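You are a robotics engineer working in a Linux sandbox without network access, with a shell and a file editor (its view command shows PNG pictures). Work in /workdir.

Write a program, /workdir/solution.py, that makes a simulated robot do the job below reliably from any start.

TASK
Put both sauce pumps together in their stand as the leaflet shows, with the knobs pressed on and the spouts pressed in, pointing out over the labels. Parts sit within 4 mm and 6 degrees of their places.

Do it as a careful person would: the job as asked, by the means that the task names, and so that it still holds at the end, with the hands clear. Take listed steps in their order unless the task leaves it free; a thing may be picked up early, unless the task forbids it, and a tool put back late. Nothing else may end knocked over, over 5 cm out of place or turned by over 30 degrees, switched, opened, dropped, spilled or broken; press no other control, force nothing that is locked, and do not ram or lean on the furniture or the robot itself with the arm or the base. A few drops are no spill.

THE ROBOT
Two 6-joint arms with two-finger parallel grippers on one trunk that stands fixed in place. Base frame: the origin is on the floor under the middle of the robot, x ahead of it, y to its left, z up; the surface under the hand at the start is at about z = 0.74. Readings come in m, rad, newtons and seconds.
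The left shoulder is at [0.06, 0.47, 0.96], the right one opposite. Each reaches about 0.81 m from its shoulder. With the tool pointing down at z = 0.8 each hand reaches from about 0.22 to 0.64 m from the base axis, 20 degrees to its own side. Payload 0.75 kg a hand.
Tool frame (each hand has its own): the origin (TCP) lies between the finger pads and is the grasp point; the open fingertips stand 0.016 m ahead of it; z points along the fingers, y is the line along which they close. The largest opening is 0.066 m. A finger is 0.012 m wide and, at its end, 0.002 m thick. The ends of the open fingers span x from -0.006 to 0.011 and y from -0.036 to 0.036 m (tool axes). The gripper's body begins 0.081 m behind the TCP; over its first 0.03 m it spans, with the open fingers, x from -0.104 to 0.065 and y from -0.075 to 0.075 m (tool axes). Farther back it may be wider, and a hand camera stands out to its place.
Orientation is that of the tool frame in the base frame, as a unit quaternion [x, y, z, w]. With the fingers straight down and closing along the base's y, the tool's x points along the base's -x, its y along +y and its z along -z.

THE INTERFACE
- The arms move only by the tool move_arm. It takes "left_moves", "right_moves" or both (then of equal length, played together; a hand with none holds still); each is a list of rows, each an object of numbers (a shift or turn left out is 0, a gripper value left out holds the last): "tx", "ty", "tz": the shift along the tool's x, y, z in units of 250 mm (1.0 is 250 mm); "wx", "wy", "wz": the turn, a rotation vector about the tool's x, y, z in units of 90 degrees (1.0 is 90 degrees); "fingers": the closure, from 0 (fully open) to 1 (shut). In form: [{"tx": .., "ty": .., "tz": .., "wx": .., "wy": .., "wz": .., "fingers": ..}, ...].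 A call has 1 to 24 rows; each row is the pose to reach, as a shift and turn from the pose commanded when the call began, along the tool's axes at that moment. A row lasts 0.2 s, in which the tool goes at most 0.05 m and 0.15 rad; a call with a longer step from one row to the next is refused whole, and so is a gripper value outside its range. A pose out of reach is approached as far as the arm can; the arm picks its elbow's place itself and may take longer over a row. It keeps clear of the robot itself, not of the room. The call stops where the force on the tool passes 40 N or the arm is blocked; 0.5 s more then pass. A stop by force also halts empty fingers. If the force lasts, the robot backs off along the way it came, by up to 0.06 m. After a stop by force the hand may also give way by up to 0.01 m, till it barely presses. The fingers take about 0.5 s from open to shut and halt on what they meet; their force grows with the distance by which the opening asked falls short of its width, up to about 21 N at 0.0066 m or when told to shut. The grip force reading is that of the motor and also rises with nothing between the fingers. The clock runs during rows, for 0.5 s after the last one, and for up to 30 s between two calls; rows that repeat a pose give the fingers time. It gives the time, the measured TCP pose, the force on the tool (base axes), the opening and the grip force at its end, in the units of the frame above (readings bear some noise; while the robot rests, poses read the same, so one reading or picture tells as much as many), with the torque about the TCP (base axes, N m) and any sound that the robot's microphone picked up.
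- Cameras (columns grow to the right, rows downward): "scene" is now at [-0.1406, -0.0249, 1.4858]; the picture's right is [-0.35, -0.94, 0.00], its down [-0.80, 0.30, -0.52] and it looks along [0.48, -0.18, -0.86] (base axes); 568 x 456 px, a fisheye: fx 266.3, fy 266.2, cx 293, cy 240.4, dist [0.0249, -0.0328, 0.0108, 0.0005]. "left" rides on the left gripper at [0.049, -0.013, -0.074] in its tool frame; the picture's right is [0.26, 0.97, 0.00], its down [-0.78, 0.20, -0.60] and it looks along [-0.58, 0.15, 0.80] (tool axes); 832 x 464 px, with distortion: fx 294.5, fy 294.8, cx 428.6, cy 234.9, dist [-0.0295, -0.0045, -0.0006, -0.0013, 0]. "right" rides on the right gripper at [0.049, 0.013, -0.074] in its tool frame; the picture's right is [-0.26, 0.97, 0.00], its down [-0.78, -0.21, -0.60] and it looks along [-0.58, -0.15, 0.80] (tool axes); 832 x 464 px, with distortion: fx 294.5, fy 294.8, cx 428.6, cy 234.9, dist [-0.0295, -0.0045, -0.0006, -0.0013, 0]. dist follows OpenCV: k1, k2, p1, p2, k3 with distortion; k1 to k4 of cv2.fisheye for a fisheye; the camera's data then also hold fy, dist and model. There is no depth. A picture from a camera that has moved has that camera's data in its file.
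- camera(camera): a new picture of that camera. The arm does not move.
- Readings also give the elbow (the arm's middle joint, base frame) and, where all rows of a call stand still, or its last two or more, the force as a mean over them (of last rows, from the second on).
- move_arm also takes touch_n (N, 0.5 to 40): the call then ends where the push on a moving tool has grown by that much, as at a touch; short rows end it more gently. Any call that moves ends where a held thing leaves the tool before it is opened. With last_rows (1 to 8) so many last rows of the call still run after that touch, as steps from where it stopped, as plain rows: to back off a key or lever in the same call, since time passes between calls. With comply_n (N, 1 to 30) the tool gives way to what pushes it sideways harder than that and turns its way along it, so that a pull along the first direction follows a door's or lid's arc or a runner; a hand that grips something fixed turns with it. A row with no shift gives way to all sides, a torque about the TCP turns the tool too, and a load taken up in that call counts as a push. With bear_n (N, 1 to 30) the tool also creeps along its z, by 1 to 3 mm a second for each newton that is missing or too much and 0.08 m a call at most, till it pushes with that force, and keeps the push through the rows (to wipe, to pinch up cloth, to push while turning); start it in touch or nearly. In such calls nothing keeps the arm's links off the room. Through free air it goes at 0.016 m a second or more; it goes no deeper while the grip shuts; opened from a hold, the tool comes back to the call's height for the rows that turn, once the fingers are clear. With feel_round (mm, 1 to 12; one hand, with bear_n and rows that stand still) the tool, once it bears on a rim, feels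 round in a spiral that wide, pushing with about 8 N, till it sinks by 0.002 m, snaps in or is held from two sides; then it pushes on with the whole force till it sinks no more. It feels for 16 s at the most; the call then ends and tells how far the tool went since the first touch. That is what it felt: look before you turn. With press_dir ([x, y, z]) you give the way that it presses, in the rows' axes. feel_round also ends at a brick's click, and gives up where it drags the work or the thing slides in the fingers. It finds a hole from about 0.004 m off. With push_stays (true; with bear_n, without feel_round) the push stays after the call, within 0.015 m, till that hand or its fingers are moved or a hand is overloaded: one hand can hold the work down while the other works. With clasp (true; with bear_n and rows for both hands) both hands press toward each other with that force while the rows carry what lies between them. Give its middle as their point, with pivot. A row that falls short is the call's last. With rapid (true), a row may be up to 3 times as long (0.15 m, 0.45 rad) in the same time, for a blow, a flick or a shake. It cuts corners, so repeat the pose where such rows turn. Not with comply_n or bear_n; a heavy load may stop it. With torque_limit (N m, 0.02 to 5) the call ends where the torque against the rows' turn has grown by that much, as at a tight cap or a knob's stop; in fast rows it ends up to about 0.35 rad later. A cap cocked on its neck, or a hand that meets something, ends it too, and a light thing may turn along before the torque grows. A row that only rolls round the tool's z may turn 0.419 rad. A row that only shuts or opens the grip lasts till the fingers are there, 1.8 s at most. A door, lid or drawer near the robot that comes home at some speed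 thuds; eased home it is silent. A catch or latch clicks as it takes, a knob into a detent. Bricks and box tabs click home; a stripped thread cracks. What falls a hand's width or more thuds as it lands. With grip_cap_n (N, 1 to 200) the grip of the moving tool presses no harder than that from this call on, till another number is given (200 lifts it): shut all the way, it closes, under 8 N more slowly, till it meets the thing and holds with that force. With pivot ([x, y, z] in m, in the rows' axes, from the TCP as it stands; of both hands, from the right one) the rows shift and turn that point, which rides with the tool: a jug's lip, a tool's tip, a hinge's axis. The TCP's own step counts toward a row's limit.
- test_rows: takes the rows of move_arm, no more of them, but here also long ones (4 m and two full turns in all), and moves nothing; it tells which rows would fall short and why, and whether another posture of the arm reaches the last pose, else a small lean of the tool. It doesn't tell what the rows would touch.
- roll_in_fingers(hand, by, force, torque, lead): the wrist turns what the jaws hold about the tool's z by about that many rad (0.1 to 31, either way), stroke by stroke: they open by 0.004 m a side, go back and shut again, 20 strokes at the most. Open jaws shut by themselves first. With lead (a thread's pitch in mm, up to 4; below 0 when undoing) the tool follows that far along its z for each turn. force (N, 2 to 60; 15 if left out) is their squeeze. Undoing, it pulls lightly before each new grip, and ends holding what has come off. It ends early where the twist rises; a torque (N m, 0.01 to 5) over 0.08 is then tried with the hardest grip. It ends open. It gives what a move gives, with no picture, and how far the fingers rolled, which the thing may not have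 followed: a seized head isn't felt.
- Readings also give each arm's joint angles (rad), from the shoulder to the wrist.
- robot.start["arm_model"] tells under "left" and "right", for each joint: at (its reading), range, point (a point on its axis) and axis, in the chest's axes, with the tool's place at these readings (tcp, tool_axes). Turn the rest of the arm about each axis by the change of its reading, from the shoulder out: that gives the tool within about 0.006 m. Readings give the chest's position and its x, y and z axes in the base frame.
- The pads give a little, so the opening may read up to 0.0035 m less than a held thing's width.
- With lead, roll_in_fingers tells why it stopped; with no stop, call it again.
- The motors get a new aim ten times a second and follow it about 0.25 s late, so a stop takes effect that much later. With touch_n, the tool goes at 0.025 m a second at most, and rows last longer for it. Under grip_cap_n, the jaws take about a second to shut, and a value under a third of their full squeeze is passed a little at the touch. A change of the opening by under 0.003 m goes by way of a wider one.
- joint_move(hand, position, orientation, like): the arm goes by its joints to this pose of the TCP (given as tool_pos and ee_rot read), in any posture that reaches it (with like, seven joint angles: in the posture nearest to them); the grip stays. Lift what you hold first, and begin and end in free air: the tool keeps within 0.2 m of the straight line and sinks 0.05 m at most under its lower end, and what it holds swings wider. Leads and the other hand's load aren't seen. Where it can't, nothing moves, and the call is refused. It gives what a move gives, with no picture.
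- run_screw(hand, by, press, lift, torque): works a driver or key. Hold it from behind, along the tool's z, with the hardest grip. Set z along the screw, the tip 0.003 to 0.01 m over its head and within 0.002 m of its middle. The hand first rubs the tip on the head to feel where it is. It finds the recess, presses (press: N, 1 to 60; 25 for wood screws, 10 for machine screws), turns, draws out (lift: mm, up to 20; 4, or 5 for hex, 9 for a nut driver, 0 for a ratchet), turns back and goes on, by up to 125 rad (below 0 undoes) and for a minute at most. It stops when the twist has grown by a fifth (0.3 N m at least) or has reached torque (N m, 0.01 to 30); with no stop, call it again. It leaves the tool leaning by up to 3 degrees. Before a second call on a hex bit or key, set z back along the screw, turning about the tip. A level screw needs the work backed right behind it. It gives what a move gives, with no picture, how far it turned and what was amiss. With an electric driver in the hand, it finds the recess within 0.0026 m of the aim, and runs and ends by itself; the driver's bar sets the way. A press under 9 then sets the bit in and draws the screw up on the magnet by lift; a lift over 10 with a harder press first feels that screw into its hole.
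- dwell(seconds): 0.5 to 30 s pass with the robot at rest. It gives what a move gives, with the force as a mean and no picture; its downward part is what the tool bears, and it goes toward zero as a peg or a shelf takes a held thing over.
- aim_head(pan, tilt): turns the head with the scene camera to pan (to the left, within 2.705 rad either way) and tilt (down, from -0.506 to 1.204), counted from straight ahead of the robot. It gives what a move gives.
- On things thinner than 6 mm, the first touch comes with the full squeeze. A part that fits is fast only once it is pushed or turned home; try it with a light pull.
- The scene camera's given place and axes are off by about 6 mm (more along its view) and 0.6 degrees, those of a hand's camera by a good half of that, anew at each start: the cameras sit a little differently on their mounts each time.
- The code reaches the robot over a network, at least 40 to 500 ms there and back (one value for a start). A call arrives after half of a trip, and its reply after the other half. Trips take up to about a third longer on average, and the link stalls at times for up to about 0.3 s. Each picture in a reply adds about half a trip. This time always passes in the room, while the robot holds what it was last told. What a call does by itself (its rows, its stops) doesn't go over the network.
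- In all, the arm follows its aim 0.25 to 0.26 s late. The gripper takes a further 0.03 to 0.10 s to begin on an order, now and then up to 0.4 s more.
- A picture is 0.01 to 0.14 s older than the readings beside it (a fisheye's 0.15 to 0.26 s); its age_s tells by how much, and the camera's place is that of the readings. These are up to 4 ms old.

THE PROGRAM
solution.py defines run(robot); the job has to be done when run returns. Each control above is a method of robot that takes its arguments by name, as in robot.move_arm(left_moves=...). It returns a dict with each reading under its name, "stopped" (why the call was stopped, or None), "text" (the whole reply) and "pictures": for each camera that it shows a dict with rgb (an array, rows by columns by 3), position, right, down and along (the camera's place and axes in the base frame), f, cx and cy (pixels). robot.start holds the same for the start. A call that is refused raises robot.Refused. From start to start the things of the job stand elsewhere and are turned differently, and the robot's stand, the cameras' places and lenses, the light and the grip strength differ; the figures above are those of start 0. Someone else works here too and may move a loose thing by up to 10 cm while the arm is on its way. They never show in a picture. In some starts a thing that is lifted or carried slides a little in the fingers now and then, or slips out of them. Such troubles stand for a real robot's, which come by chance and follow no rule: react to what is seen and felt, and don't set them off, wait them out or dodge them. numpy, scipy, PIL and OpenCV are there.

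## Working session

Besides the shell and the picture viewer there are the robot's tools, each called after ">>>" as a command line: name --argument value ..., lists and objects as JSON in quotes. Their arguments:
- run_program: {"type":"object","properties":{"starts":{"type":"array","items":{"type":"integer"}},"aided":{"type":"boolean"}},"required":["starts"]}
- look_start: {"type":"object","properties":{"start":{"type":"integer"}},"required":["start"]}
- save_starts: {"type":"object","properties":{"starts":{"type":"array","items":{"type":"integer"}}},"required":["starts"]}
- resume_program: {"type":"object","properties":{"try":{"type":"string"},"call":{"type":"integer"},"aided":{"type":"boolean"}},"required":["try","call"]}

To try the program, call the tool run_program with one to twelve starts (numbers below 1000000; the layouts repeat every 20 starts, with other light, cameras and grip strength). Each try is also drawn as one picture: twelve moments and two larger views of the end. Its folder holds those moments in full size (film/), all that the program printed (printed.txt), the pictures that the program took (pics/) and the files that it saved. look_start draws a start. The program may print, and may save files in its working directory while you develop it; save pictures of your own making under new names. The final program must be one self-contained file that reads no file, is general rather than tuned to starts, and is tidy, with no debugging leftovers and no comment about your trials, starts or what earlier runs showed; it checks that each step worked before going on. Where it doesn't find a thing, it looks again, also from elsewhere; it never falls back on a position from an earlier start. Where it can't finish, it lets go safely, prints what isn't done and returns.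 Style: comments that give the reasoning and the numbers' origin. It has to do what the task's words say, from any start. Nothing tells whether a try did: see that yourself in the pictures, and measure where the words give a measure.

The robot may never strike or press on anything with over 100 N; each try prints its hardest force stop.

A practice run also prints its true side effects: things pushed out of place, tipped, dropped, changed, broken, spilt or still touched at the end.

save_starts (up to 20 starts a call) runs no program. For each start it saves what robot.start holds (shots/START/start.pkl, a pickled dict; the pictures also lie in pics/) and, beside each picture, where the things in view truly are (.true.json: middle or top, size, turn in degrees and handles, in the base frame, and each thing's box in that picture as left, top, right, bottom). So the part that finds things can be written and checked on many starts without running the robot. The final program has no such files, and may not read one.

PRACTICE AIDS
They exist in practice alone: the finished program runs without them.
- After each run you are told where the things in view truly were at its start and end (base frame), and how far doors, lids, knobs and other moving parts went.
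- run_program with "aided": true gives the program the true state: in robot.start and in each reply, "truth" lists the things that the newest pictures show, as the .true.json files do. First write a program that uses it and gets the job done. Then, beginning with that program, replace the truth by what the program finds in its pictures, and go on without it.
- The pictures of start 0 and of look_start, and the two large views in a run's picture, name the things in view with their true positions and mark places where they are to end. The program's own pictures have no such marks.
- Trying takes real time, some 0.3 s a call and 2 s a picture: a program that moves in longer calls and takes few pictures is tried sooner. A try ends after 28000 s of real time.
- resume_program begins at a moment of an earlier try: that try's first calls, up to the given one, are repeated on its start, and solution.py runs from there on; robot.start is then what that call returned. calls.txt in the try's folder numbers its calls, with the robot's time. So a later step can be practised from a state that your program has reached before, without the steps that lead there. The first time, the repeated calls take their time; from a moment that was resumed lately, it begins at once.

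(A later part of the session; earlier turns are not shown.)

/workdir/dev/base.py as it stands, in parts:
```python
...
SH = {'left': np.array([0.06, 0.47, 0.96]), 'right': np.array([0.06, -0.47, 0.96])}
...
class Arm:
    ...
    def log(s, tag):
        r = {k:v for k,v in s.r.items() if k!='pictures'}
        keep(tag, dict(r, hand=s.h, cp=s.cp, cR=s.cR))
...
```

View /workdir/m3.png

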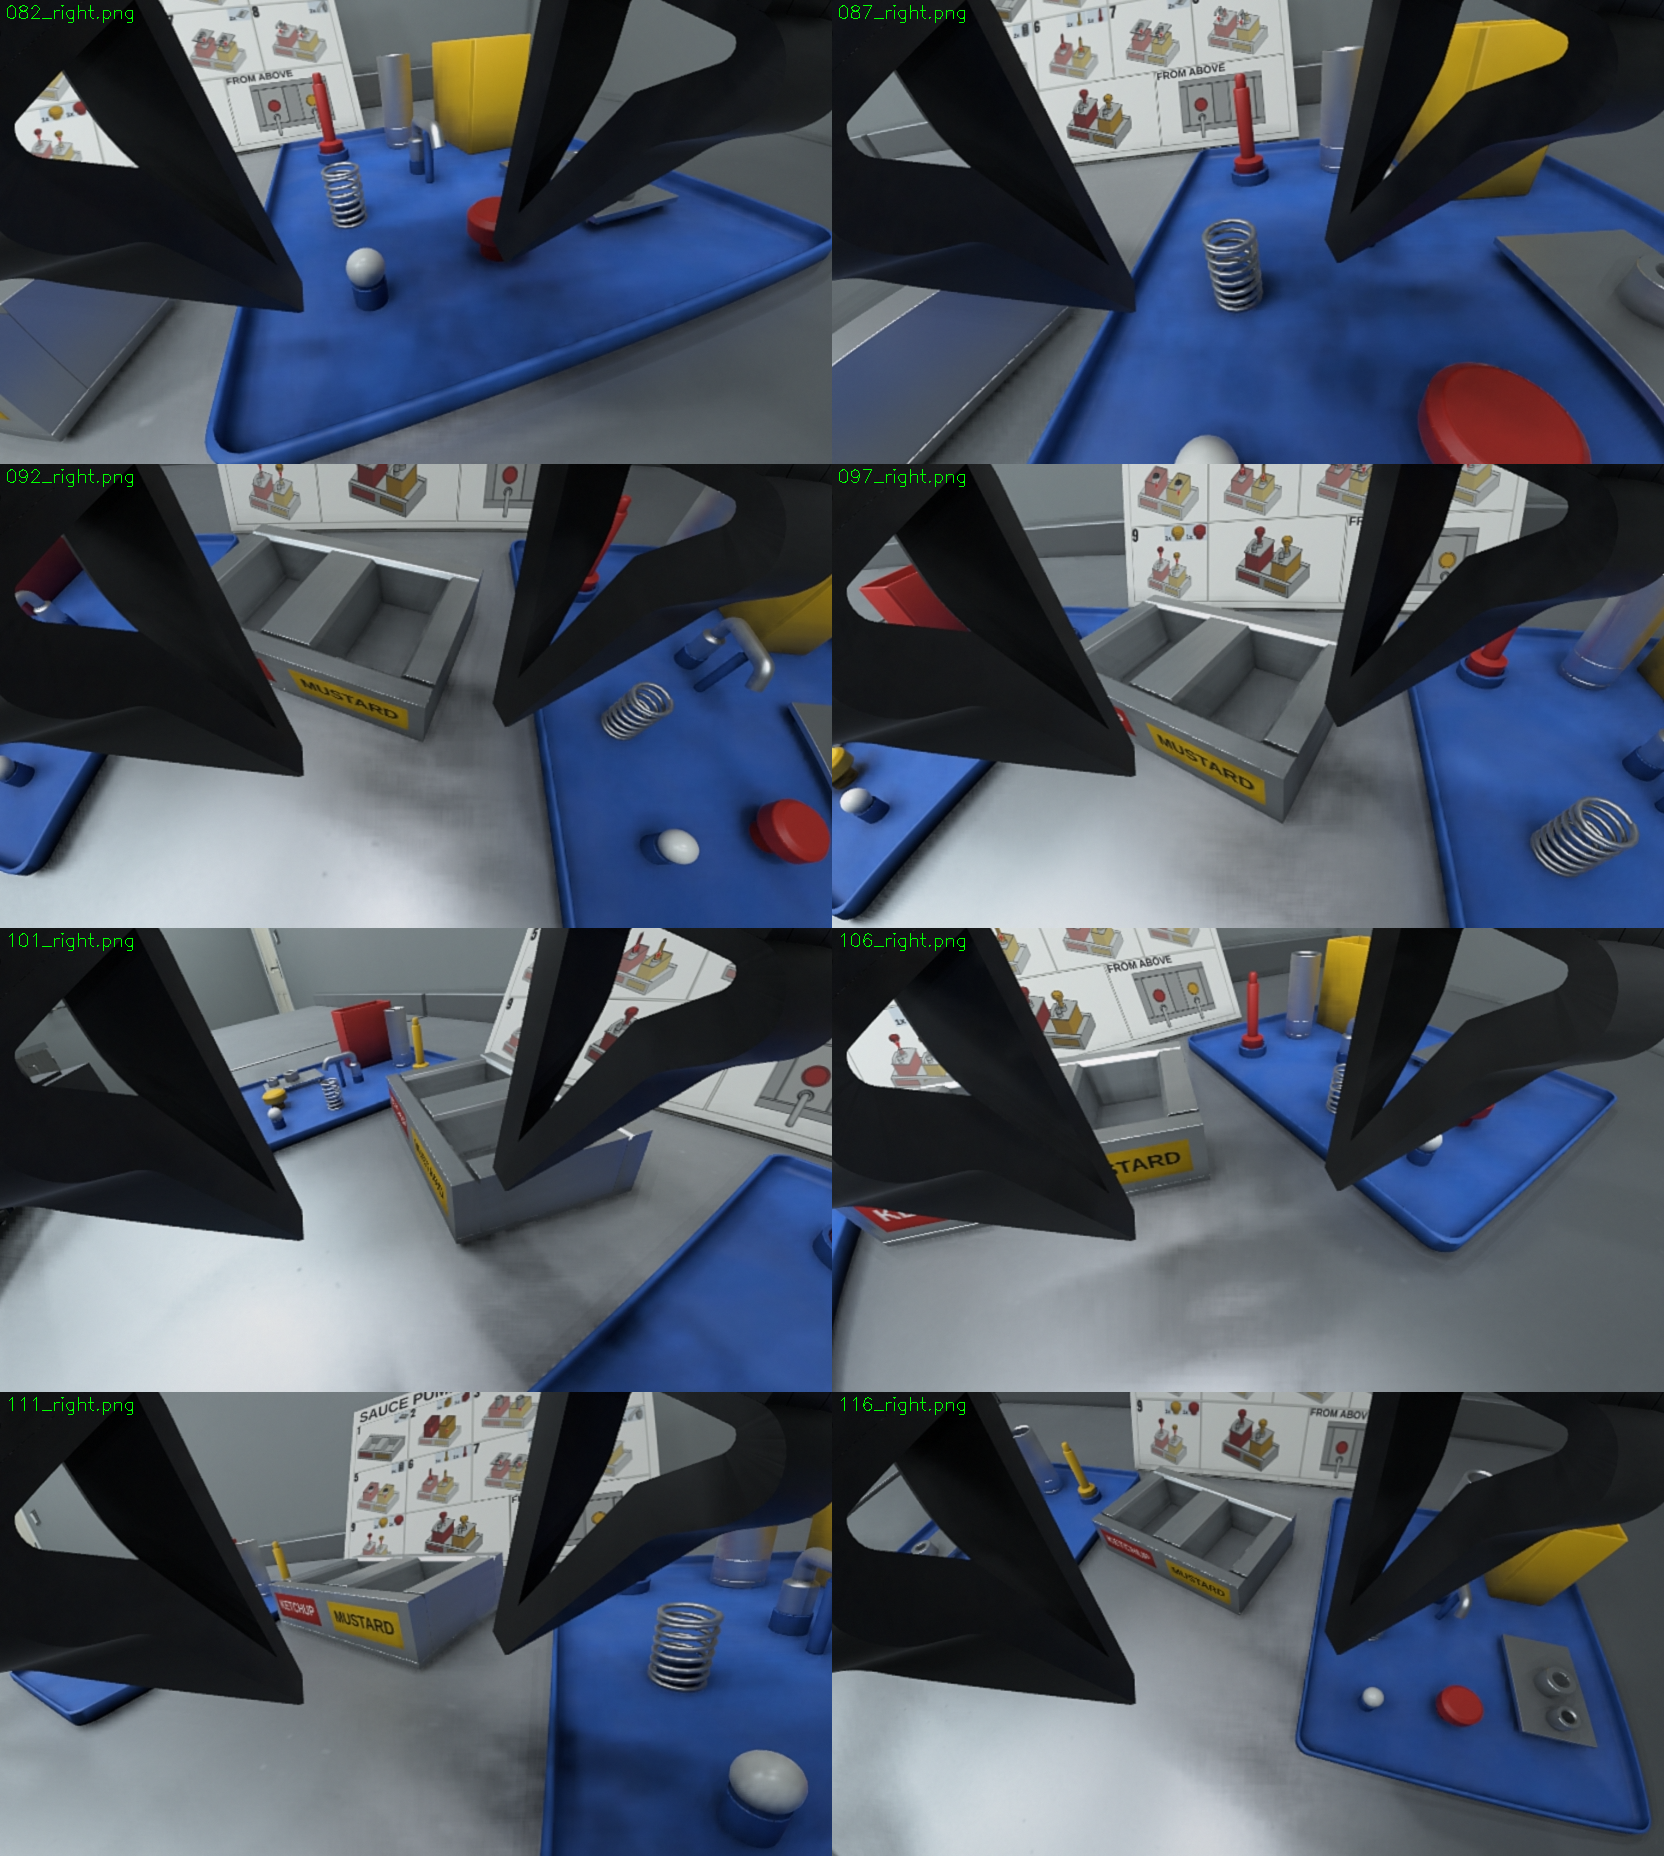

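```bash
cd /workdir; cat > dev/crop.py <<'EOF'
import sys, cv2, numpy as np
# crop.py out cols size file:x,y,half ...   (coordinates in the upright picture)
out, cols, S = sys.argv[1], int(sys.argv[2]), int(sys.argv[3]); ims=[]
for a in sys.argv[4:]:
    f,c=a.split(':'); x,y,h=map(float,c.split(','))
    im=cv2.imread(f)[::-1,::-1].copy(); k=S/(2*h)
    M=np.array([[k,0,S/2-k*x],[0,k,S/2-k*y]])
    im=cv2.warpAffine(im,M,(S,S),flags=cv2.INTER_CUBIC)
    im=(255*(im/255.)**0.8).astype(np.uint8)
    cv2.putText(im,f.split('/')[-1][:-4],(3,14),0,0.45,(0,255,0),1); ims.append(im)
while len(ims)%cols: ims.append(np.zeros_like(ims[0]))
cv2.imwrite(out,np.vstack([np.hstack(ims[i:i+cols]) for i in range(0,len(ims),cols)]))
EOF
P=runs/006_start0/pics; python3 dev/crop.py m1.png 4 400 $P/014_right.png:400,340,65 $P/018_right.png:400,275,50 $P/023_right.png:660,310,50 $P/033_right.png:420,295,105 $P/033_right.png:605,340,60 $P/047_right.png:350,290,85 $P/038_right.png:640,260,100 $P/057_right.png:412,325,80 $P/072_right.png:470,280,115 $P/077_right.png:357,290,52 $P/111_right.png:685,252,58 $P/097_right.png:385,255,140
```

```text
(no output)
```

View /workdir/m1.png

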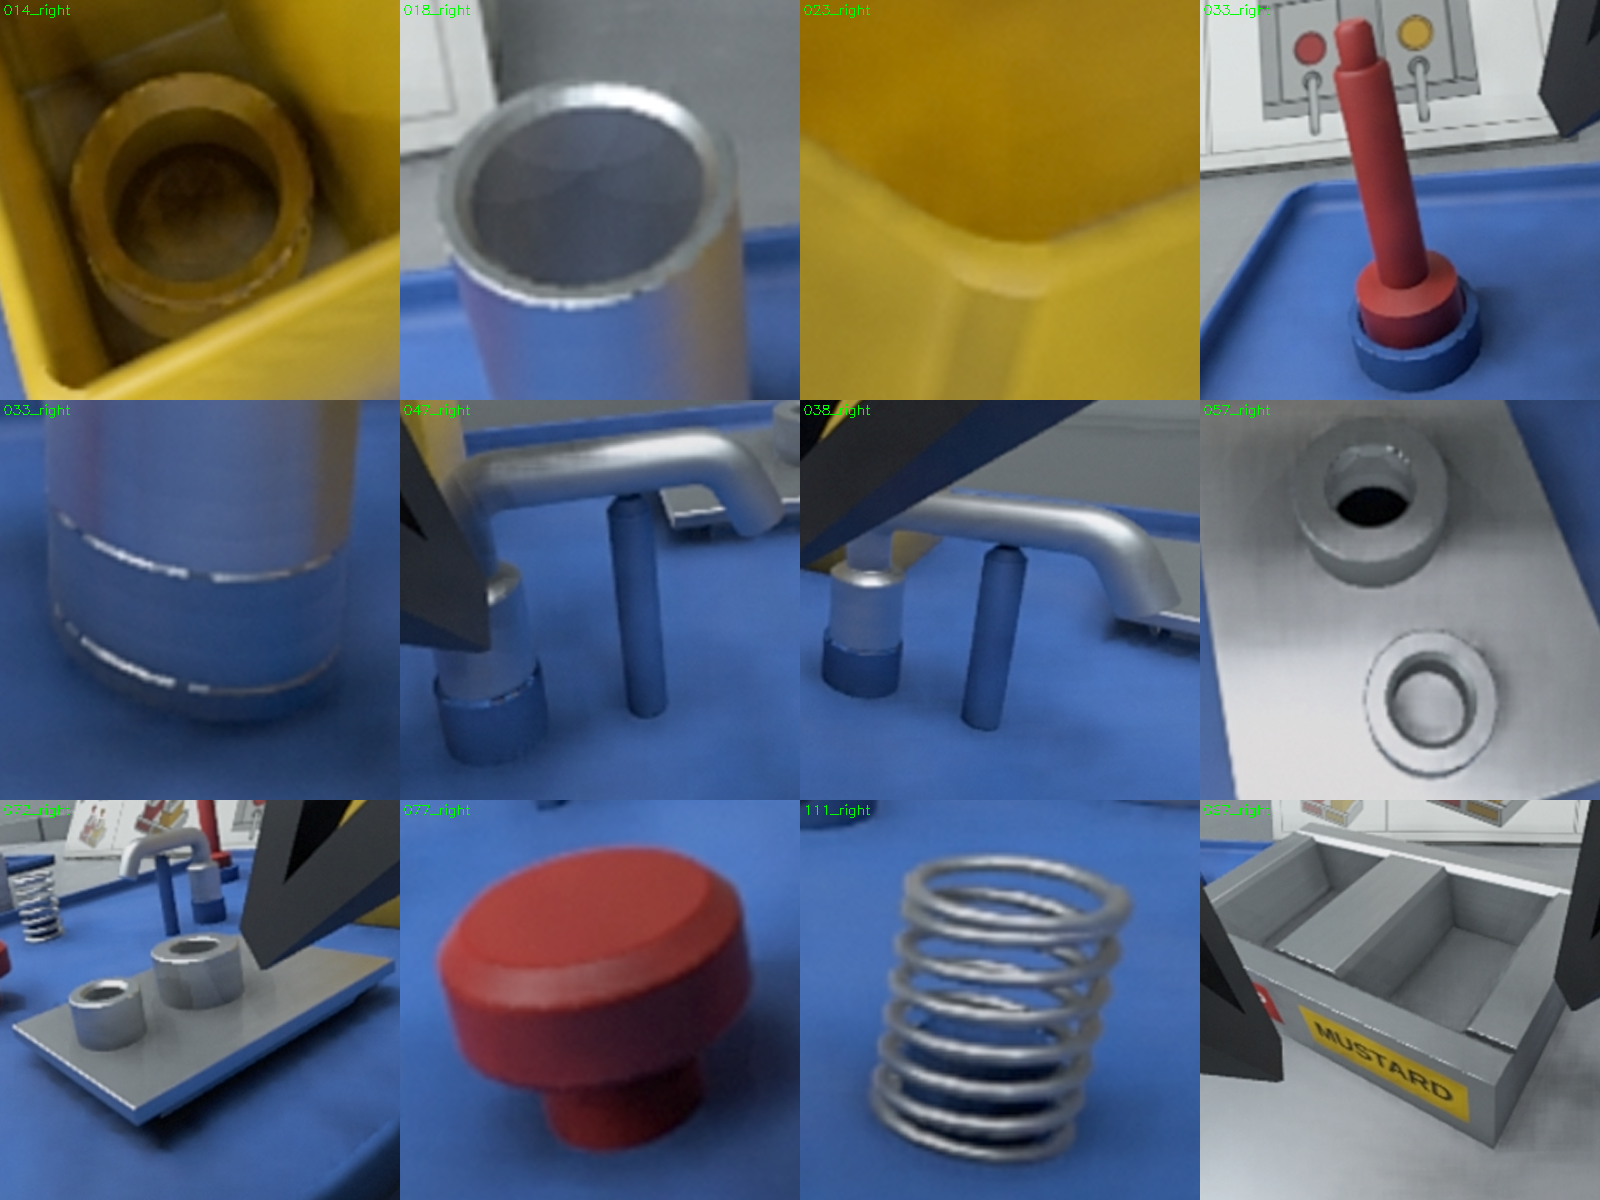

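```bash
cd /workdir; cat > dev/a_head.py <<'EOF'
import cv2
import numpy as np
from scipy.spatial.transform import Rotation

MM = 0.001
DEG = np.pi / 180
UP = np.array([0.0, 0.0, 1.0])


# ---------------------------------------------------------------------------
# Poses: 4 x 4 matrices. A twist is a shift and a rotation vector, both along
# the axes of the outer frame, the turn being about the pose's own origin.
# ---------------------------------------------------------------------------

def turn(vector):
    return cv2.Rodrigues(np.asarray(vector, float))[0]


def pose(position=(0, 0, 0), axes=None, yaw=0.0):
    T = np.eye(4)
    T[:3, :3] = turn(UP * yaw) if axes is None else axes
    T[:3, 3] = position
    return T


def inv(T):
    return pose(-T[:3, :3].T @ T[:3, 3], T[:3, :3].T)


def apply(T, points):
    return np.asarray(points) @ T[:3, :3].T + T[:3, 3]


def nudged(T, twist):
    return pose(T[:3, 3] + twist[:3], turn(twist[3:]) @ T[:3, :3])


def shifted(T, shift):
    return pose(T[:3, 3] + shift, T[:3, :3])


def twist_between(A, B):
    return np.r_[B[:3, 3] - A[:3, 3], Rotation.from_matrix(B[:3, :3] @ A[:3, :3].T).as_rotvec()]


def yaw_of(T):
    return np.arctan2(T[1, 0], T[0, 0])


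def tilt_of(T):
    return np.arccos(np.clip(T[2, 2], -1, 1))


def wrap(angle):
    return (angle + np.pi) % (2 * np.pi) - np.pi


def unit(v):
    return v / np.maximum(np.linalg.norm(v, axis=-1, keepdims=True), 1e-15)


def norm(v):
    return float(np.linalg.norm(v))

EOF
cat > dev/b_mesh.py <<'EOF'

# ---------------------------------------------------------------------------
# Shapes. Every thing is a set of skins, each stretched over a stack of rings.
# ---------------------------------------------------------------------------

GREY, BLUE, RED, YELLOW, STEEL, WHITE, BLACK = range(7)


class Mesh:
    """Four-sided faces and the edges between them, from (colour, rings in mm) pairs.

    Rings run anticlockwise and are stacked up the outside and down the inside."""

    def __init__(self, *skins):
        quads, normals, colours, ends, sides = [], [], [], [], []
        for colour, rings in skins:
            a = np.asarray(rings, float) * MM
            b = np.roll(a, -1, axis=1)
            q = np.stack([a[:-1], b[:-1], b[1:], a[1:]], axis=2)
            n = unit(np.cross(q[:, :, 2] - q[:, :, 0], q[:, :, 3] - q[:, :, 1]))
            quads.append(q.reshape(-1, 4, 3))
            normals.append(n.reshape(-1, 3))
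            colours.append(np.full(n.shape[0] * n.shape[1], colour))
            ends += [np.stack([a[:-1], a[1:]], 2), np.stack([a[1:-1], b[1:-1]], 2)]
            sides += [np.stack([n, np.roll(n, 1, axis=1)], 2), np.stack([n[:-1], n[1:]], 2)]
        self.quads, self.normals, self.colours = map(np.concatenate, (quads, normals, colours))
        self.ends = np.concatenate([e.reshape(-1, 2, 3) for e in ends])
        self.sides = np.concatenate([s.reshape(-1, 2, 3) for s in sides])
        self.crease = (self.sides[:, 0] * self.sides[:, 1]).sum(1) < np.cos(32 * DEG)
        corners = self.quads.reshape(-1, 3)
        self.middle = (corners.min(0) + corners.max(0)) / 2
        self.radius = np.linalg.norm(corners - self.middle, axis=1).max()


def lathe(profile, x=0.0, y=0.0, n=28):
    """Rings of a round thing from (radius, height) pairs."""
    a = np.arange(n) * 2 * np.pi / n
    return [np.c_[x + r * np.cos(a), y + r * np.sin(a), np.full(n, z)] for r, z in profile]


def slab(profile, x=0.0, y=0.0, n=1):
    """Rings of a rectangular thing from (half length, half width, corner radius, height)."""
    rings = []
    for hx, hy, r, z in profile:
        rings.append([(x + sx * (hx - r) + r * np.cos(a), y + sy * (hy - r) + r * np.sin(a), z)
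                      for k, (sx, sy) in enumerate([(1, 1), (-1, 1), (-1, -1), (1, -1)])
                      for a in (k + np.linspace(0, 1, n)) * np.pi / 2])
    return rings


def block(x0, x1, y0, y1, z0, z1):
    hx, hy = (x1 - x0) / 2, (y1 - y0) / 2
    return slab([(0, 0, 0, z0), (hx, hy, 0, z0), (hx, hy, 0, z1), (0, 0, 0, z1)], x0 + hx, y0 + hy)


def pipe(path, radius, n=12):
    """Rings of a pipe along a path of (x, z) points."""
    path = np.array([(x, 0.0, z) for x, z in path])
    ahead = unit(np.gradient(path, axis=0))
    a = np.arange(n)[:, None] * 2 * np.pi / n
    rings = [p + radius * (np.cos(a) * np.cross([0, 1, 0], t) + np.sin(a) * [0, 1, 0])
             for p, t in zip(path, ahead)]
    return [np.tile(path[0], (n, 1))] + rings + [np.tile(path[-1], (n, 1))]

EOF
cat > dev/d_vis.py <<'EOF'

# ---------------------------------------------------------------------------
# Vision: the edges that the shapes would show are matched to those of the
# pictures, and the poses of cameras and things are fitted to the matches.
# ---------------------------------------------------------------------------

class Thing:
    """Something with a pose T; with a parent, `local` is its pose in the parent's frame."""

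    def __init__(self, name, mesh=None, local=None, parent=None):
        self.name, self.mesh, self.parent = name, mesh, parent
        self.local = np.eye(4) if local is None else local

    @property
    def T(self):
        return self.local if self.parent is None else self.parent.T @ self.local

    @T.setter
    def T(self, T):
        self.local = T if self.parent is None else inv(self.parent.T) @ T

    @property
    def at(self):
        return self.T[:3, 3]

    def rest_on(self, parent):
        T = self.T
        self.parent = parent
        self.T = T

    def rides_on(self, other):
        return self is other or (self.parent is not None and self.parent.rides_on(other))


class View:
    """A picture, with the thing that stands for its camera."""

    def __init__(self, picture, camera):
        self.camera = camera
        self.focus = np.array([picture["f"], picture.get("fy", picture["f"])])
        self.centre = np.array([picture["cx"], picture["cy"]])
        self.dist = np.array(picture["dist"], float)
        self.fisheye = picture["model"] == "fisheye"
        self.rgb = picture["rgb"]
        self.size = np.array(self.rgb.shape[1::-1])
        image = cv2.GaussianBlur(self.rgb.astype(np.float32), (0, 0), 0.7)
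        # Most of the room is grey, so the median colour tells the camera's cast.
        cast = np.median(image[::4, ::4] / (image[::4, ::4].mean(2, keepdims=True) + 1), axis=(0, 1))
        image /= np.clip(cast / cast.mean(), 0.9, 1.1)
        self.image = image
        r, g, b = image.transpose(2, 0, 1)
        level = image.max(2) + 15
        # How blue, red and yellow each pixel is, about 1 on the plastic parts and 0 on grey.
        tints = [(b - r) / level / 0.5, (r - np.maximum(g, b)) / level / 0.55 - 2 * np.maximum(g - b, 0) / level,
                 (np.minimum(g, r) - b) / level / 0.5]
        self.tints = np.clip(np.dstack(tints), 0, 1)

    def pixels(self, p):
        """Pixels of points given in the camera's frame."""
        xy = p[..., :2] / np.maximum(p[..., 2:], 1e-4)
        r2 = (xy ** 2).sum(-1, keepdims=True)
        k = self.dist
        if self.fisheye:
            r = np.sqrt(r2) + 1e-9
            t = np.arctan(r)
            xy = xy * t * (1 + t ** 2 * (k[0] + t ** 2 * (k[1] + t ** 2 * (k[2] + t ** 2 * k[3])))) / r
        else:
            r2 = np.minimum(r2, 4.0)  # the polynomial folds back far outside the picture
            mixed = 2 * (xy * k[[3, 2]]).sum(-1, keepdims=True)
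            xy = xy * (1 + r2 * (k[0] + r2 * (k[1] + r2 * k[4])) + mixed) + r2 * k[[3, 2]]
        return xy * self.focus + self.centre

    def project(self, points):
        return self.pixels(apply(inv(self.camera.T), points))

    def inside(self, uv, margin=3):
        return ((uv > margin) & (uv < self.size - 1 - margin)).all(-1)


def sample(image, uv):
    uv = uv.astype(np.float32)
    return cv2.remap(image, uv[..., 0], uv[..., 1], cv2.INTER_LINEAR, borderMode=cv2.BORDER_REPLICATE)


def cast(view, things, rays):
    """Distance, colour, normal and thing number of what unit rays from the camera meet first."""
    depth, colour = np.full(len(rays), 9.0), np.full(len(rays), GREY)
    normal, owner = np.zeros((len(rays), 3)), np.full(len(rays), -1)
    for number, thing in enumerate(things):
        mesh, T = thing.mesh, inv(thing.T) @ view.camera.T
        eye, d = T[:3, 3], rays @ T[:3, :3].T
        to_middle = mesh.middle - eye
        along = np.maximum(d @ to_middle, 0)
        near = np.flatnonzero(to_middle @ to_middle - along ** 2 < mesh.radius ** 2)
        offset = ((mesh.quads[:, 0] - eye) * mesh.normals).sum(1)
        front = np.flatnonzero(offset < -1e-9)
        if not len(near) or not len(front):
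            continue
        q = mesh.quads[front] - eye
        fences = np.cross(q, np.roll(q, -1, axis=1)).astype(np.float32)
        within = np.ones((len(near), len(front)), bool)
        for k in range(4):
            within &= d[near].astype(np.float32) @ fences[:, k].T <= 1e-11
        ray, face = np.nonzero(within)
        ray, face = near[ray], front[face]
        reach = offset[face] / np.minimum((d[ray] * mesh.normals[face]).sum(1), -1e-9)
        order = np.argsort(-reach)
        order = order[reach[order] < depth[ray[order]]]
        ray, face = ray[order], face[order]
        depth[ray], colour[ray], owner[ray] = reach[order], mesh.colours[face], number
        normal[ray] = mesh.normals[face] @ T[:3, :3]
    return depth, colour, normal, owner


class Edges:
    """Points on the edges that a thing would show in a view, and the colours on either side."""

    def __init__(self, view, thing, things, spacing=3.0, most=500):
        self.view, self.thing = view, thing
        mesh, T = thing.mesh, inv(view.camera.T) @ thing.T
        facing = (mesh.sides * (inv(T)[:3, 3] - mesh.ends[:, :1])).sum(2) > 0
        outline = facing[:, 0] != facing[:, 1]
        shown = np.flatnonzero(outline | (mesh.crease & facing.all(1)))
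        ends = apply(T, mesh.ends[shown])
        length = np.linalg.norm(unit(ends[:, 0]) - unit(ends[:, 1]), axis=1) * view.focus[0]
        total = np.cumsum(length)
        marks = np.arange(0.5, total[-1], max(spacing, total[-1] / most / 2))
        k = np.searchsorted(total, marks)
        share = (1 - (total[k] - marks) / length[k])[:, None]
        p = ends[k, 0] * (1 - share) + ends[k, 1] * share
        keep = (p[:, 2] > 0.4 * np.linalg.norm(p, axis=1)) & view.inside(view.pixels(p))
        p, k, share = p[keep], k[keep], share[keep]
        ray = unit(p)
        across = unit(np.cross(ray, ends[k, 1] - ends[k, 0])) / view.focus[0]
        offsets = (0, -0.4, 0.4, -2.0, 2.0)
        hits = cast(view, things, unit(np.concatenate([ray + o * across for o in offsets])))
        depth, colour, normal, owner = (h.reshape(len(offsets), len(p), *h.shape[1:]) for h in hits)
        distance = np.linalg.norm(p, axis=1)
        # An edge counts if nothing hides it, no finger is beside it, and its two sides differ.
        differ = ((colour[3] != colour[4]) | ((normal[1] * normal[2]).sum(1) < 0.9)
                  | (np.abs(depth[1] - depth[2]) > 4 * MM))
        keep = ((depth[0] > distance - 0.8 * MM) & differ & (colour[1] == colour[3]) & (colour[2] == colour[4])
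                & (owner[1:3] == things.index(thing)).any(0))
        if mesh.colours[0] != BLACK:
            keep &= (colour != BLACK).all(0)
        self.edge, self.share = shown[k[keep]], share[keep]
        self.points = apply(inv(T), p[keep])
        self.uv = view.pixels(p[keep])
        self.normal = unit(view.pixels(ray[keep] + across[keep]) - self.uv)
        self.colours = colour[3:, keep]
        # Expected change of the three tints across the edge.
        self.change = np.eye(7)[self.colours[1]][:, 1:4] - np.eye(7)[self.colours[0]][:, 1:4]
        self.weight = np.where(self.colours[0] != self.colours[1], 1.0, 0.35)

    def match(self, reach, count=5):
        """Find the likeliest edges of the picture within `reach` pixels along each normal."""
        steps = np.arange(-reach - 2.5, reach + 3, 0.5)
        uv = self.uv[:, None] + steps[:, None] * self.normal[:, None]
        along = self.normal[:, None, ::-1] * [1.2, -1.2]
        lines = [sample(self.view.image, uv + k * along) for k in (-1, 0, 1)]
        line = sum(lines) / 3
        slope = np.linalg.norm(line[:, 6:-4] - line[:, 4:-6], axis=2)
        slant = np.linalg.norm(lines[2] - lines[0], axis=2)[:, 5:-5] / 2.4
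        contrast = np.maximum(slope - 1.5 * slant - 1.0, 0) / (line[:, 5:-5].max(2) + 30)
        tints = sample(self.view.tints, uv)
        change = tints[:, 10:] - tints[:, :-10]
        tinted = self.change.any(1)[:, None]
        agreed = (change * self.change[:, None]).sum(2) / np.maximum(np.abs(self.change).sum(1), 1)[:, None]
        fitting = np.where(tinted, np.clip(agreed * 2.2, 0, 1), np.clip(1.2 - 1.5 * np.abs(change).max(2), 0.1, 1))
        score = (contrast / (contrast + 0.04) * fitting * self.view.inside(uv[:, 5:-5], 1))[:, 1:-1]
        before, peak, after = slope[:, :-2], slope[:, 1:-1], slope[:, 2:]
        score *= (peak > before) & (peak >= after)
        offset = steps[6:-6] + 0.25 * (after - before) / np.maximum(2 * peak - before - after, 1e-6)
        best = np.argsort(-score, axis=1)[:, :count]
        self.offsets, self.scores = np.take_along_axis(offset, best, 1), np.take_along_axis(score, best, 1)

    def moved(self, points=None):
        """How far the points now lie along their normals from where they were sampled."""
        points = apply(self.thing.T, self.points) if points is None else points
        return ((self.view.project(points) - self.uv) * self.normal).sum(-1)

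    def pull(self, blur):
        """Offset to the matched edge and its weight, shared softly among the candidates."""
        gaps = self.offsets - self.moved()[:, None]
        shares = self.scores * np.exp(-0.5 * (gaps / blur) ** 2)
        total = shares.sum(1)
        return (shares * gaps).sum(1) / (total + 1e-9), self.weight * total / (total + 0.25)

    def slopes(self):
        """Points in the base frame, and how their offsets change as they shift."""
        points = apply(self.thing.T, self.points)
        now = self.moved(points)
        return points, np.stack([self.moved(points + 1e-5 * e) - now for e in np.eye(3)], 1) / 1e-5

    def support(self):
        """Weight of the points that lie on an edge of the picture, and of all points."""
        gaps = self.offsets - self.moved()[:, None]
        found = (np.minimum(self.scores / 0.35, 1) * np.exp(-0.5 * (gaps / 0.9) ** 4)).max(1)
        return np.array([found @ self.weight, self.weight.sum()])


def spread(xy, z, tilt, yaw):
    """Standard deviations of a pose, from millimetres and degrees."""
    return np.array([xy * MM, xy * MM, z * MM, tilt * DEG, tilt * DEG, yaw * DEG])


def find_edges(views, targets, things, reach, **options):
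    found = [Edges(view, thing, things, **options) for view in views for thing in targets]
    found = [edges for edges in found if len(edges.points)]
    for edges in found:
        edges.match(reach)
    return found


def fit(views, targets, things, free, reaches=(8, 3), expected=None):
    """Fit the poses in `free` (thing: spread) so that the targets' edges meet the pictures'.

    Each pose is held toward its expected one (by default the one it has) by its spread.
    Returns the matches and the standard deviations that are left."""
    expected = {thing: thing.local for thing in free} | (expected or {})
    stiffness = 1 / np.concatenate(list(free.values())) ** 2
    for reach in reaches:
        found = find_edges(views, targets, things, reach, spacing=3.0 if reach < 5 else 5.0)
        for blur in np.geomspace(reach * 0.6, max(0.7, reach * 0.18), 7):
            H = np.diag(stiffness)
            g = stiffness * np.concatenate([
                twist_between(t.T, expected[t] if t.parent is None else t.parent.T @ expected[t]) for t in free])
            for edges in found:
                gap, weight = edges.pull(blur)
                points, slopes = edges.slopes()
                J = np.concatenate([(edges.thing.rides_on(t) - edges.view.camera.rides_on(t))
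                                    * np.c_[slopes, np.cross(points - t.at, slopes)] for t in free], axis=1)
                # Neighbouring points err together, so each counts as less sure than its blur.
                weighted = J.T * weight / (2 * blur) ** 2
                H += weighted @ J
                g += weighted @ gap
            step = np.linalg.solve(H, g).reshape(-1, 6)
            for thing, twist in sorted(zip(free, step), key=lambda pair: -sum(map(pair[0].rides_on, free))):
                thing.T = nudged(thing.T, twist)
    return found, dict(zip(free, np.sqrt(np.diag(np.linalg.inv(H))).reshape(-1, 6)))


def support(found, *things):
    """Share of the things' expected edges that the pictures show, and their weight."""
    seen, total = sum((e.support() for e in found if not things or e.thing in things), np.zeros(2))
    return seen / max(total, 1e-9), total


def search(view, targets, things, mover, poses, width=3.0):
    """Scores of many poses of `mover` (a thing or the camera) by the colours beside the edges."""
    found = [Edges(view, thing, things, spacing=4.0, most=120) for thing in targets]
    points = np.concatenate([apply(e.thing.T, e.points) for e in found])
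    normal, change = np.concatenate([e.normal for e in found]), np.concatenate([e.change for e in found])
    tinted = change.any(1)
    if tinted.sum() < 8:
        return np.zeros(len(poses))
    points, normal, change = points[tinted], normal[tinted], change[tinted]
    moves = np.asarray(poses) @ inv(mover.T)
    if view.camera.rides_on(mover):
        moves = np.linalg.inv(moves)
    moves = inv(view.camera.T) @ moves
    uv = view.pixels(points @ moves[:, :3, :3].transpose(0, 2, 1) + moves[:, None, :3, 3])
    tints = cv2.GaussianBlur(view.tints, (0, 0), width / 2)
    seen = sample(tints, uv + width * normal) - sample(tints, uv - width * normal)
    return ((seen * change).sum(2) * view.inside(uv, 0)).sum(1) / np.abs(change).sum()

EOF
cat > dev/dbg.py <<'EOF'

def overlay(view, found, scale=2, upright=True, crop=None):
    im = cv2.resize(np.ascontiguousarray(view.rgb[..., ::-1]), None, fx=scale, fy=scale, interpolation=cv2.INTER_CUBIC)
    for e in found:
        if e.view is not view: continue
        uv = view.project(apply(e.thing.T, e.points))
        if hasattr(e, 'offsets'):
            gaps = e.offsets - e.moved()[:, None]
            ok = (np.minimum(e.scores / 0.35, 1) * np.exp(-0.5 * (gaps / 0.9) ** 4)).max(1) > 0.5
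        else: ok = np.ones(len(uv), bool)
        for p, o in zip(uv, ok):
            c = np.round((p + 0.5) * scale - 0.5).astype(int)
            cv2.circle(im, tuple(map(int, c)), 1, (0, 255, 0) if o else (255, 0, 255), -1)
    if upright and not view.fisheye: im = im[::-1, ::-1].copy()
    if crop is not None:
        x0, y0, x1, y1 = (int(v * scale) for v in crop); im = im[max(y0,0):y1, max(x0,0):x1]
    return im


def montage(ims, cols, name):
    h = max(i.shape[0] for i in ims); w = max(i.shape[1] for i in ims)
    ims = [cv2.copyMakeBorder(i, 0, h - i.shape[0], 0, w - i.shape[1], 0) for i in ims]
    while len(ims) % cols: ims.append(np.zeros_like(ims[0]))
    cv2.imwrite(name, np.vstack([np.hstack(ims[i:i + cols]) for i in range(0, len(ims), cols)]))


def cam_pose(p):
    U, _, Vt = np.linalg.svd(np.array([p['right'], p['down'], p['along']]).T)
    return pose(p['position'], U @ Vt)
EOF
cat > dev/geo.py <<'EOF'
import pickle, time, sys, json
for f in ['a_head','b_mesh','d_vis','dbg']: exec(open(f'/workdir/dev/{f}.py').read())
np.set_printoptions(precision=3, suppress=True, linewidth=200)
P0=dict(tx=155,ty=115,tr=15,th=12,tw=4,tz=8,tdx=0,tdy=0,
 jx=45,jy=28,jr=3,jh=95,jw=2.5,jc=0.8,sR=20,sr=15.7,sh=25,sc=3,
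 br=15,bh=88,bi=12.5,bm=14,bc=2,bf=2,
 pr=11,ph=10,pd=6,ps=71,pt=4.3,pH=81,prR=14,prh=8,
 lx=46.5,ly=29.5,l0=10,l1=13,lpx=42,lpy=25,lR=11.5,lr=6.5,lH=25,lsx=-28,lsR=9,lsr=5.7,lsH=24,
 kR=16,k0=11,k1=22,kT=13.5,kH=25,kr=8,
 ball=8,ballz=18,teeR=7,teeH=13,
 ux=21,uR=7.5,u0=12,u1=24,ur=4.5,uz=44,ue=-13,uex=-22,uez=35,uhR=8,uhH=12,upx=0,upH=40,
 Sx=62,Sy=100,Sh=45,SH=50,wx=46,wy=29,wc=45,wf=4,wo=4,Lz0=10,Lz1=36,Ly0=8,Ly1=88,
 gR=11,gH=36)
def shapes(P):
    g=type('g',(),P); M={}
    M['tray']=Mesh((BLUE,slab([(0,0,0,-4),(g.tx-1,g.ty-1,g.tr,-4),(g.tx,g.ty,g.tr,g.tz-1.5),(g.tx-1,g.ty-1,g.tr-1,g.tz),(g.tx-g.tw+1,g.ty-g.tw+1,g.tr-3,g.tz),(g.tx-g.tw,g.ty-g.tw,g.tr-4,g.tz-1.5),(g.tx-g.tw-1,g.ty-g.tw-1,g.tr-5,0),(0,0,0,0)],g.tdx,g.tdy,n=6)))
    for nm,c in (('red',RED),('yellow',YELLOW)):
        M[nm+' jar']=Mesh((c,slab([(0,0,0,0),(g.jx,g.jy,g.jr,0),(g.jx,g.jy,g.jr,g.jh-g.jc),(g.jx-g.jc,g.jy-g.jc,g.jr-g.jc,g.jh),(g.jx-g.jw,g.jy-g.jw,1,g.jh),(g.jx-g.jw,g.jy-g.jw,1,3),(0,0,0,3)],n=4)),
            (c,lathe([(g.sR,3),(g.sR,g.sh),(g.sR-0.8,g.sh),(g.sr,g.sh-g.sc),(g.sr,4),(0,4)])))
        M[nm+' piston']=Mesh((c,lathe([(0,0),(g.pr,0),(g.pr,g.ph),(g.pd,g.ph),(g.pd,g.ps-1),(g.pt,g.ps),(g.pt,g.pH-1.3),(g.pt-1.3,g.pH),(0,g.pH)])))
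        M[nm+' knob']=Mesh((c,lathe([(0,0),(g.kr,0),(g.kr,g.k0),(g.kR,g.k0),(g.kR,g.k1),(g.kT,g.kH),(0,g.kH)])))
    M['ring']=Mesh((BLUE,lathe([(g.prR,-1),(g.prR,g.prh),(g.pr+0.7,g.prh),(g.pr+0.7,0)])))
    M['pump barrel']=Mesh((STEEL,lathe([(0,0),(g.br-g.bf,0),(g.br,g.bf),(g.br,g.bh),(g.bm,g.bh),(g.bi,g.bh-g.bc),(g.bi,10),(0,10)])))
    M['pump lid']=Mesh((STEEL,slab([(0,0,0,0),(g.lpx,g.lpy,0,0),(g.lpx,g.lpy,0,g.l0),(g.lx,g.ly,0,g.l0),(g.lx,g.ly,0,g.l1),(0,0,0,g.l1)])),
        (STEEL,lathe([(g.lR,g.l1-1),(g.lR,g.l1+.01),(g.lR,g.lH),(g.lr,g.lH),(g.lr,g.l1)])),(STEEL,lathe([(g.lsR,g.l1-1),(g.lsR,g.lsH),(g.lsr,g.lsH),(g.lsr,g.l1)],g.lsx)))
    M['valve ball']=Mesh((WHITE,lathe([(g.ball*np.sin(a),g.ballz-g.ball*np.cos(a)) for a in np.linspace(0,np.pi,15)])))
    M['tee']=Mesh((BLUE,lathe([(0,0),(g.teeR,0),(g.teeR,g.teeH),(0,g.teeH)])))
    M['pump spout']=Mesh((STEEL,lathe([(0,g.u0),(g.uR,g.u0),(g.uR,g.u1),(g.ur,g.u1+2),(0,g.u1+2)],g.ux)),
        (STEEL,pipe([(g.ux,g.u1),(g.ux,g.uz-9),(g.ux-.6,g.uz-5.5),(g.ux-2.6,g.uz-2.6),(g.ux-5.5,g.uz-.6),(g.ux-9,g.uz),(g.ue+4,g.uz),(g.ue,g.uz-.5),(g.ue-4,g.uz-2.6),(g.uex,g.uez)],g.ur)))
    M['holder']=Mesh((BLUE,lathe([(0,0),(g.uhR,0),(g.uhR,g.uhH),(0,g.uhH)],g.ux)),(BLUE,lathe([(0,0),(3.5,0),(3.5,g.upH),(0,g.upH)],g.upx)))
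    sk=[(STEEL,slab([(g.Sx,g.Sy,0,-1),(g.Sx,g.Sy,0,0),(g.Sx,g.Sy,0,g.Sh)])[1:])]
    sk=[(STEEL,block(-g.Sx,-g.wx,-g.Sy,g.Sy,0,g.Sh)),(STEEL,block(g.wx,g.Sx,-g.Sy,g.Sy,0,g.Sh)),(STEEL,block(-g.wx,g.wx,-g.Sy,-g.wc-g.wy,0,g.SH)),(STEEL,block(-g.wx,g.wx,g.wc+g.wy,g.Sy,0,g.SH)),(STEEL,block(-g.wx,g.wx,-g.wc+g.wy,g.wc-g.wy,0,g.SH)),(STEEL,block(-g.wx,g.wx,-g.Sy+1,g.Sy-1,0,g.wf)),
        (RED,block(-g.Sx-.2,-g.Sx+1,g.Ly0,g.Ly1,g.Lz0,g.Lz1)),(YELLOW,block(-g.Sx-.2,-g.Sx+1,-g.Ly1,-g.Ly0,g.Lz0,g.Lz1))]
    M['pump stand']=Mesh(*sk)
    M['pump spring']=Mesh((BLACK,lathe([(0,0),(g.gR,0),(g.gR,g.gH),(0,g.gH)])))
    return M
def finger(sign,grow=1.0):
    st=[(-85,-24,24,42),(-50,-24,24,30),(-30,-17,17,17),(16+grow,-6,6,2)]
    rings=[[(0,0,-85)]*4]+[[(x1+grow,t+grow,z),(x0-grow,t+grow,z),(x0-grow,-grow*.5,z),(x1+grow,-grow*.5,z)] for z,x0,x1,t in st]+[[(0,1,16+grow)]*4]
    r=np.array(rings,float)
    if sign<0: r=r*[1,-1,1]; r=r[:,::-1]
    return Mesh((BLACK,r))
def load(run):
    L=pickle.load(open(f'/workdir/runs/{run}/log.pkl','rb')); out=[]; rr=L[0][1]
    for tag,r in L:
        if tag!='cam': rr=r
        elif True:
            for h,p in r['pictures'].items():
                if h!='scene': out.append((h,p,rr,r.get('truth')))
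    return L[0][1],out
def scene(M):
    th=[]
    for s,y0 in ((-1,-0.325),(1,0.225)):
        tr=Thing('tray',M['tray'],pose((0.575,y0,0.744))); th.append(tr)
        own,oth=('yellow','red') if s<0 else ('red','yellow')
        for n,x,y in [(own+' jar',.085,.075),('pump barrel',.11,0),(oth+' piston',.1,-.075),('ring',.1,-.075),('pump lid',-.06,.075),(oth+' knob',-.1,-.007),('valve ball',-.11,-.075),('tee',-.11,-.075),('pump spout',.004,-.007),('holder',.004,-.007),('pump spring',-.035,-.075)]:
            th.append(Thing(n,M[n],pose((x,y*s,0)),tr))
    th.append(Thing('pump stand',M['pump stand'],pose((0.525,-0.061,0.74),yaw=-16*DEG)))
    return th
def hand(h,p,rr):
    Tt=pose(rr[h+'_tool_pos'],Rotation.from_quat(rr[h+'_ee_rot']).as_matrix())
    tool=Thing('tool',None,Tt); cam=Thing('cam',None,inv(Tt)@cam_pose(p),tool)
    fs=[Thing('finger',finger(s),pose((0,s*rr[h+'_finger_gap']/2,0)),tool) for s in(1,-1)]
    return tool,View(p,cam),fs
def coarse(view,tool,targets,things,amp=6,n=13):
    cam=view.camera; T=cam.T; best=None
    hy=[nudged(T,np.r_[0,0,0,T[:3,:3]@[a,b,c]*DEG]) for a in np.linspace(-amp,amp,n) for b in np.linspace(-amp,amp,n) for c in(-2,0,2)]
    s=search(view,targets,things,cam,hy,width=4)
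    tool.T=hy[np.argmax(s)]@inv(cam.local); return s.max()
EOF
cat > /tmp/t.py <<'EOF'
exec(open('/workdir/dev/geo.py').read())
M=shapes(P0); th=scene(M)
st,V=load('006_start0'); ims=[]
for i in [2,6,9,12,17,23]:
    h,p,rr,tru=V[i]
    if i>=18: th[-1].T=pose((0.615,-0.04,0.74),yaw=-17*DEG)
    t=time.time()
    tool,v,fs=hand(h,p,rr); T0=tool.T
    tg=[t for t in th if t.name not in('pump spring',)]
    s=coarse(v,tool,[t for t in tg if t.name!='tray'],th+fs); t1=time.time()
    found,sd=fit([v],[t for t in tg if t.name!='tray'],th+fs,{tool:spread(10,10,3,3)},reaches=(12,6,3))
    print(i,s,support(found),twist_between(T0,tool.T)/[MM,MM,MM,DEG,DEG,DEG],t1-t,time.time()-t1)
    ims.append(overlay(v,find_edges([v],th+fs,th+fs,3),1))
montage(ims,2,'/workdir/m1.png')
EOF
python3 /tmp/t.py
```

```text
2 0.39937851911105177 (np.float64(0.5762323261164406), np.float64(591.0)) [ 0.434 -2.587 -4.184  2.585  2.029  0.746] 0.32801342010498047 0.5826025009155273
6 0.37306090290723476 (np.float64(0.4293326563633496), np.float64(355.2)) [ 5.63  -5.663 -2.935  1.937  1.464 -1.66 ] 0.266831636428833 0.44045591354370117
9 0.29430172594049603 (np.float64(0.2693193283746237), np.float64(498.19999999999993)) [ 0.682 -7.427 -2.185  2.915  3.521 -2.283] 0.28698158264160156 0.6274089813232422
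12 0.4075120408549262 (np.float64(0.4750786789859555), np.float64(469.74999999999994)) [ 2.502 -7.717 -3.446  0.09   2.462 -1.745] 0.24359726905822754 0.526768684387207
17 0.3942143589015864 (np.float64(0.35941577365524946), np.float64(412.3)) [ 3.113 -4.764 -0.309  1.807  0.068 -1.189] 0.4254443645477295 0.9967555999755859
23 0.615220105119817 (np.float64(0.5270659372298994), np.float64(659.0999999999999)) [ 1.608  2.915 -0.402  1.112  3.868  0.473] 0.3774397373199463 0.9993758201599121
```

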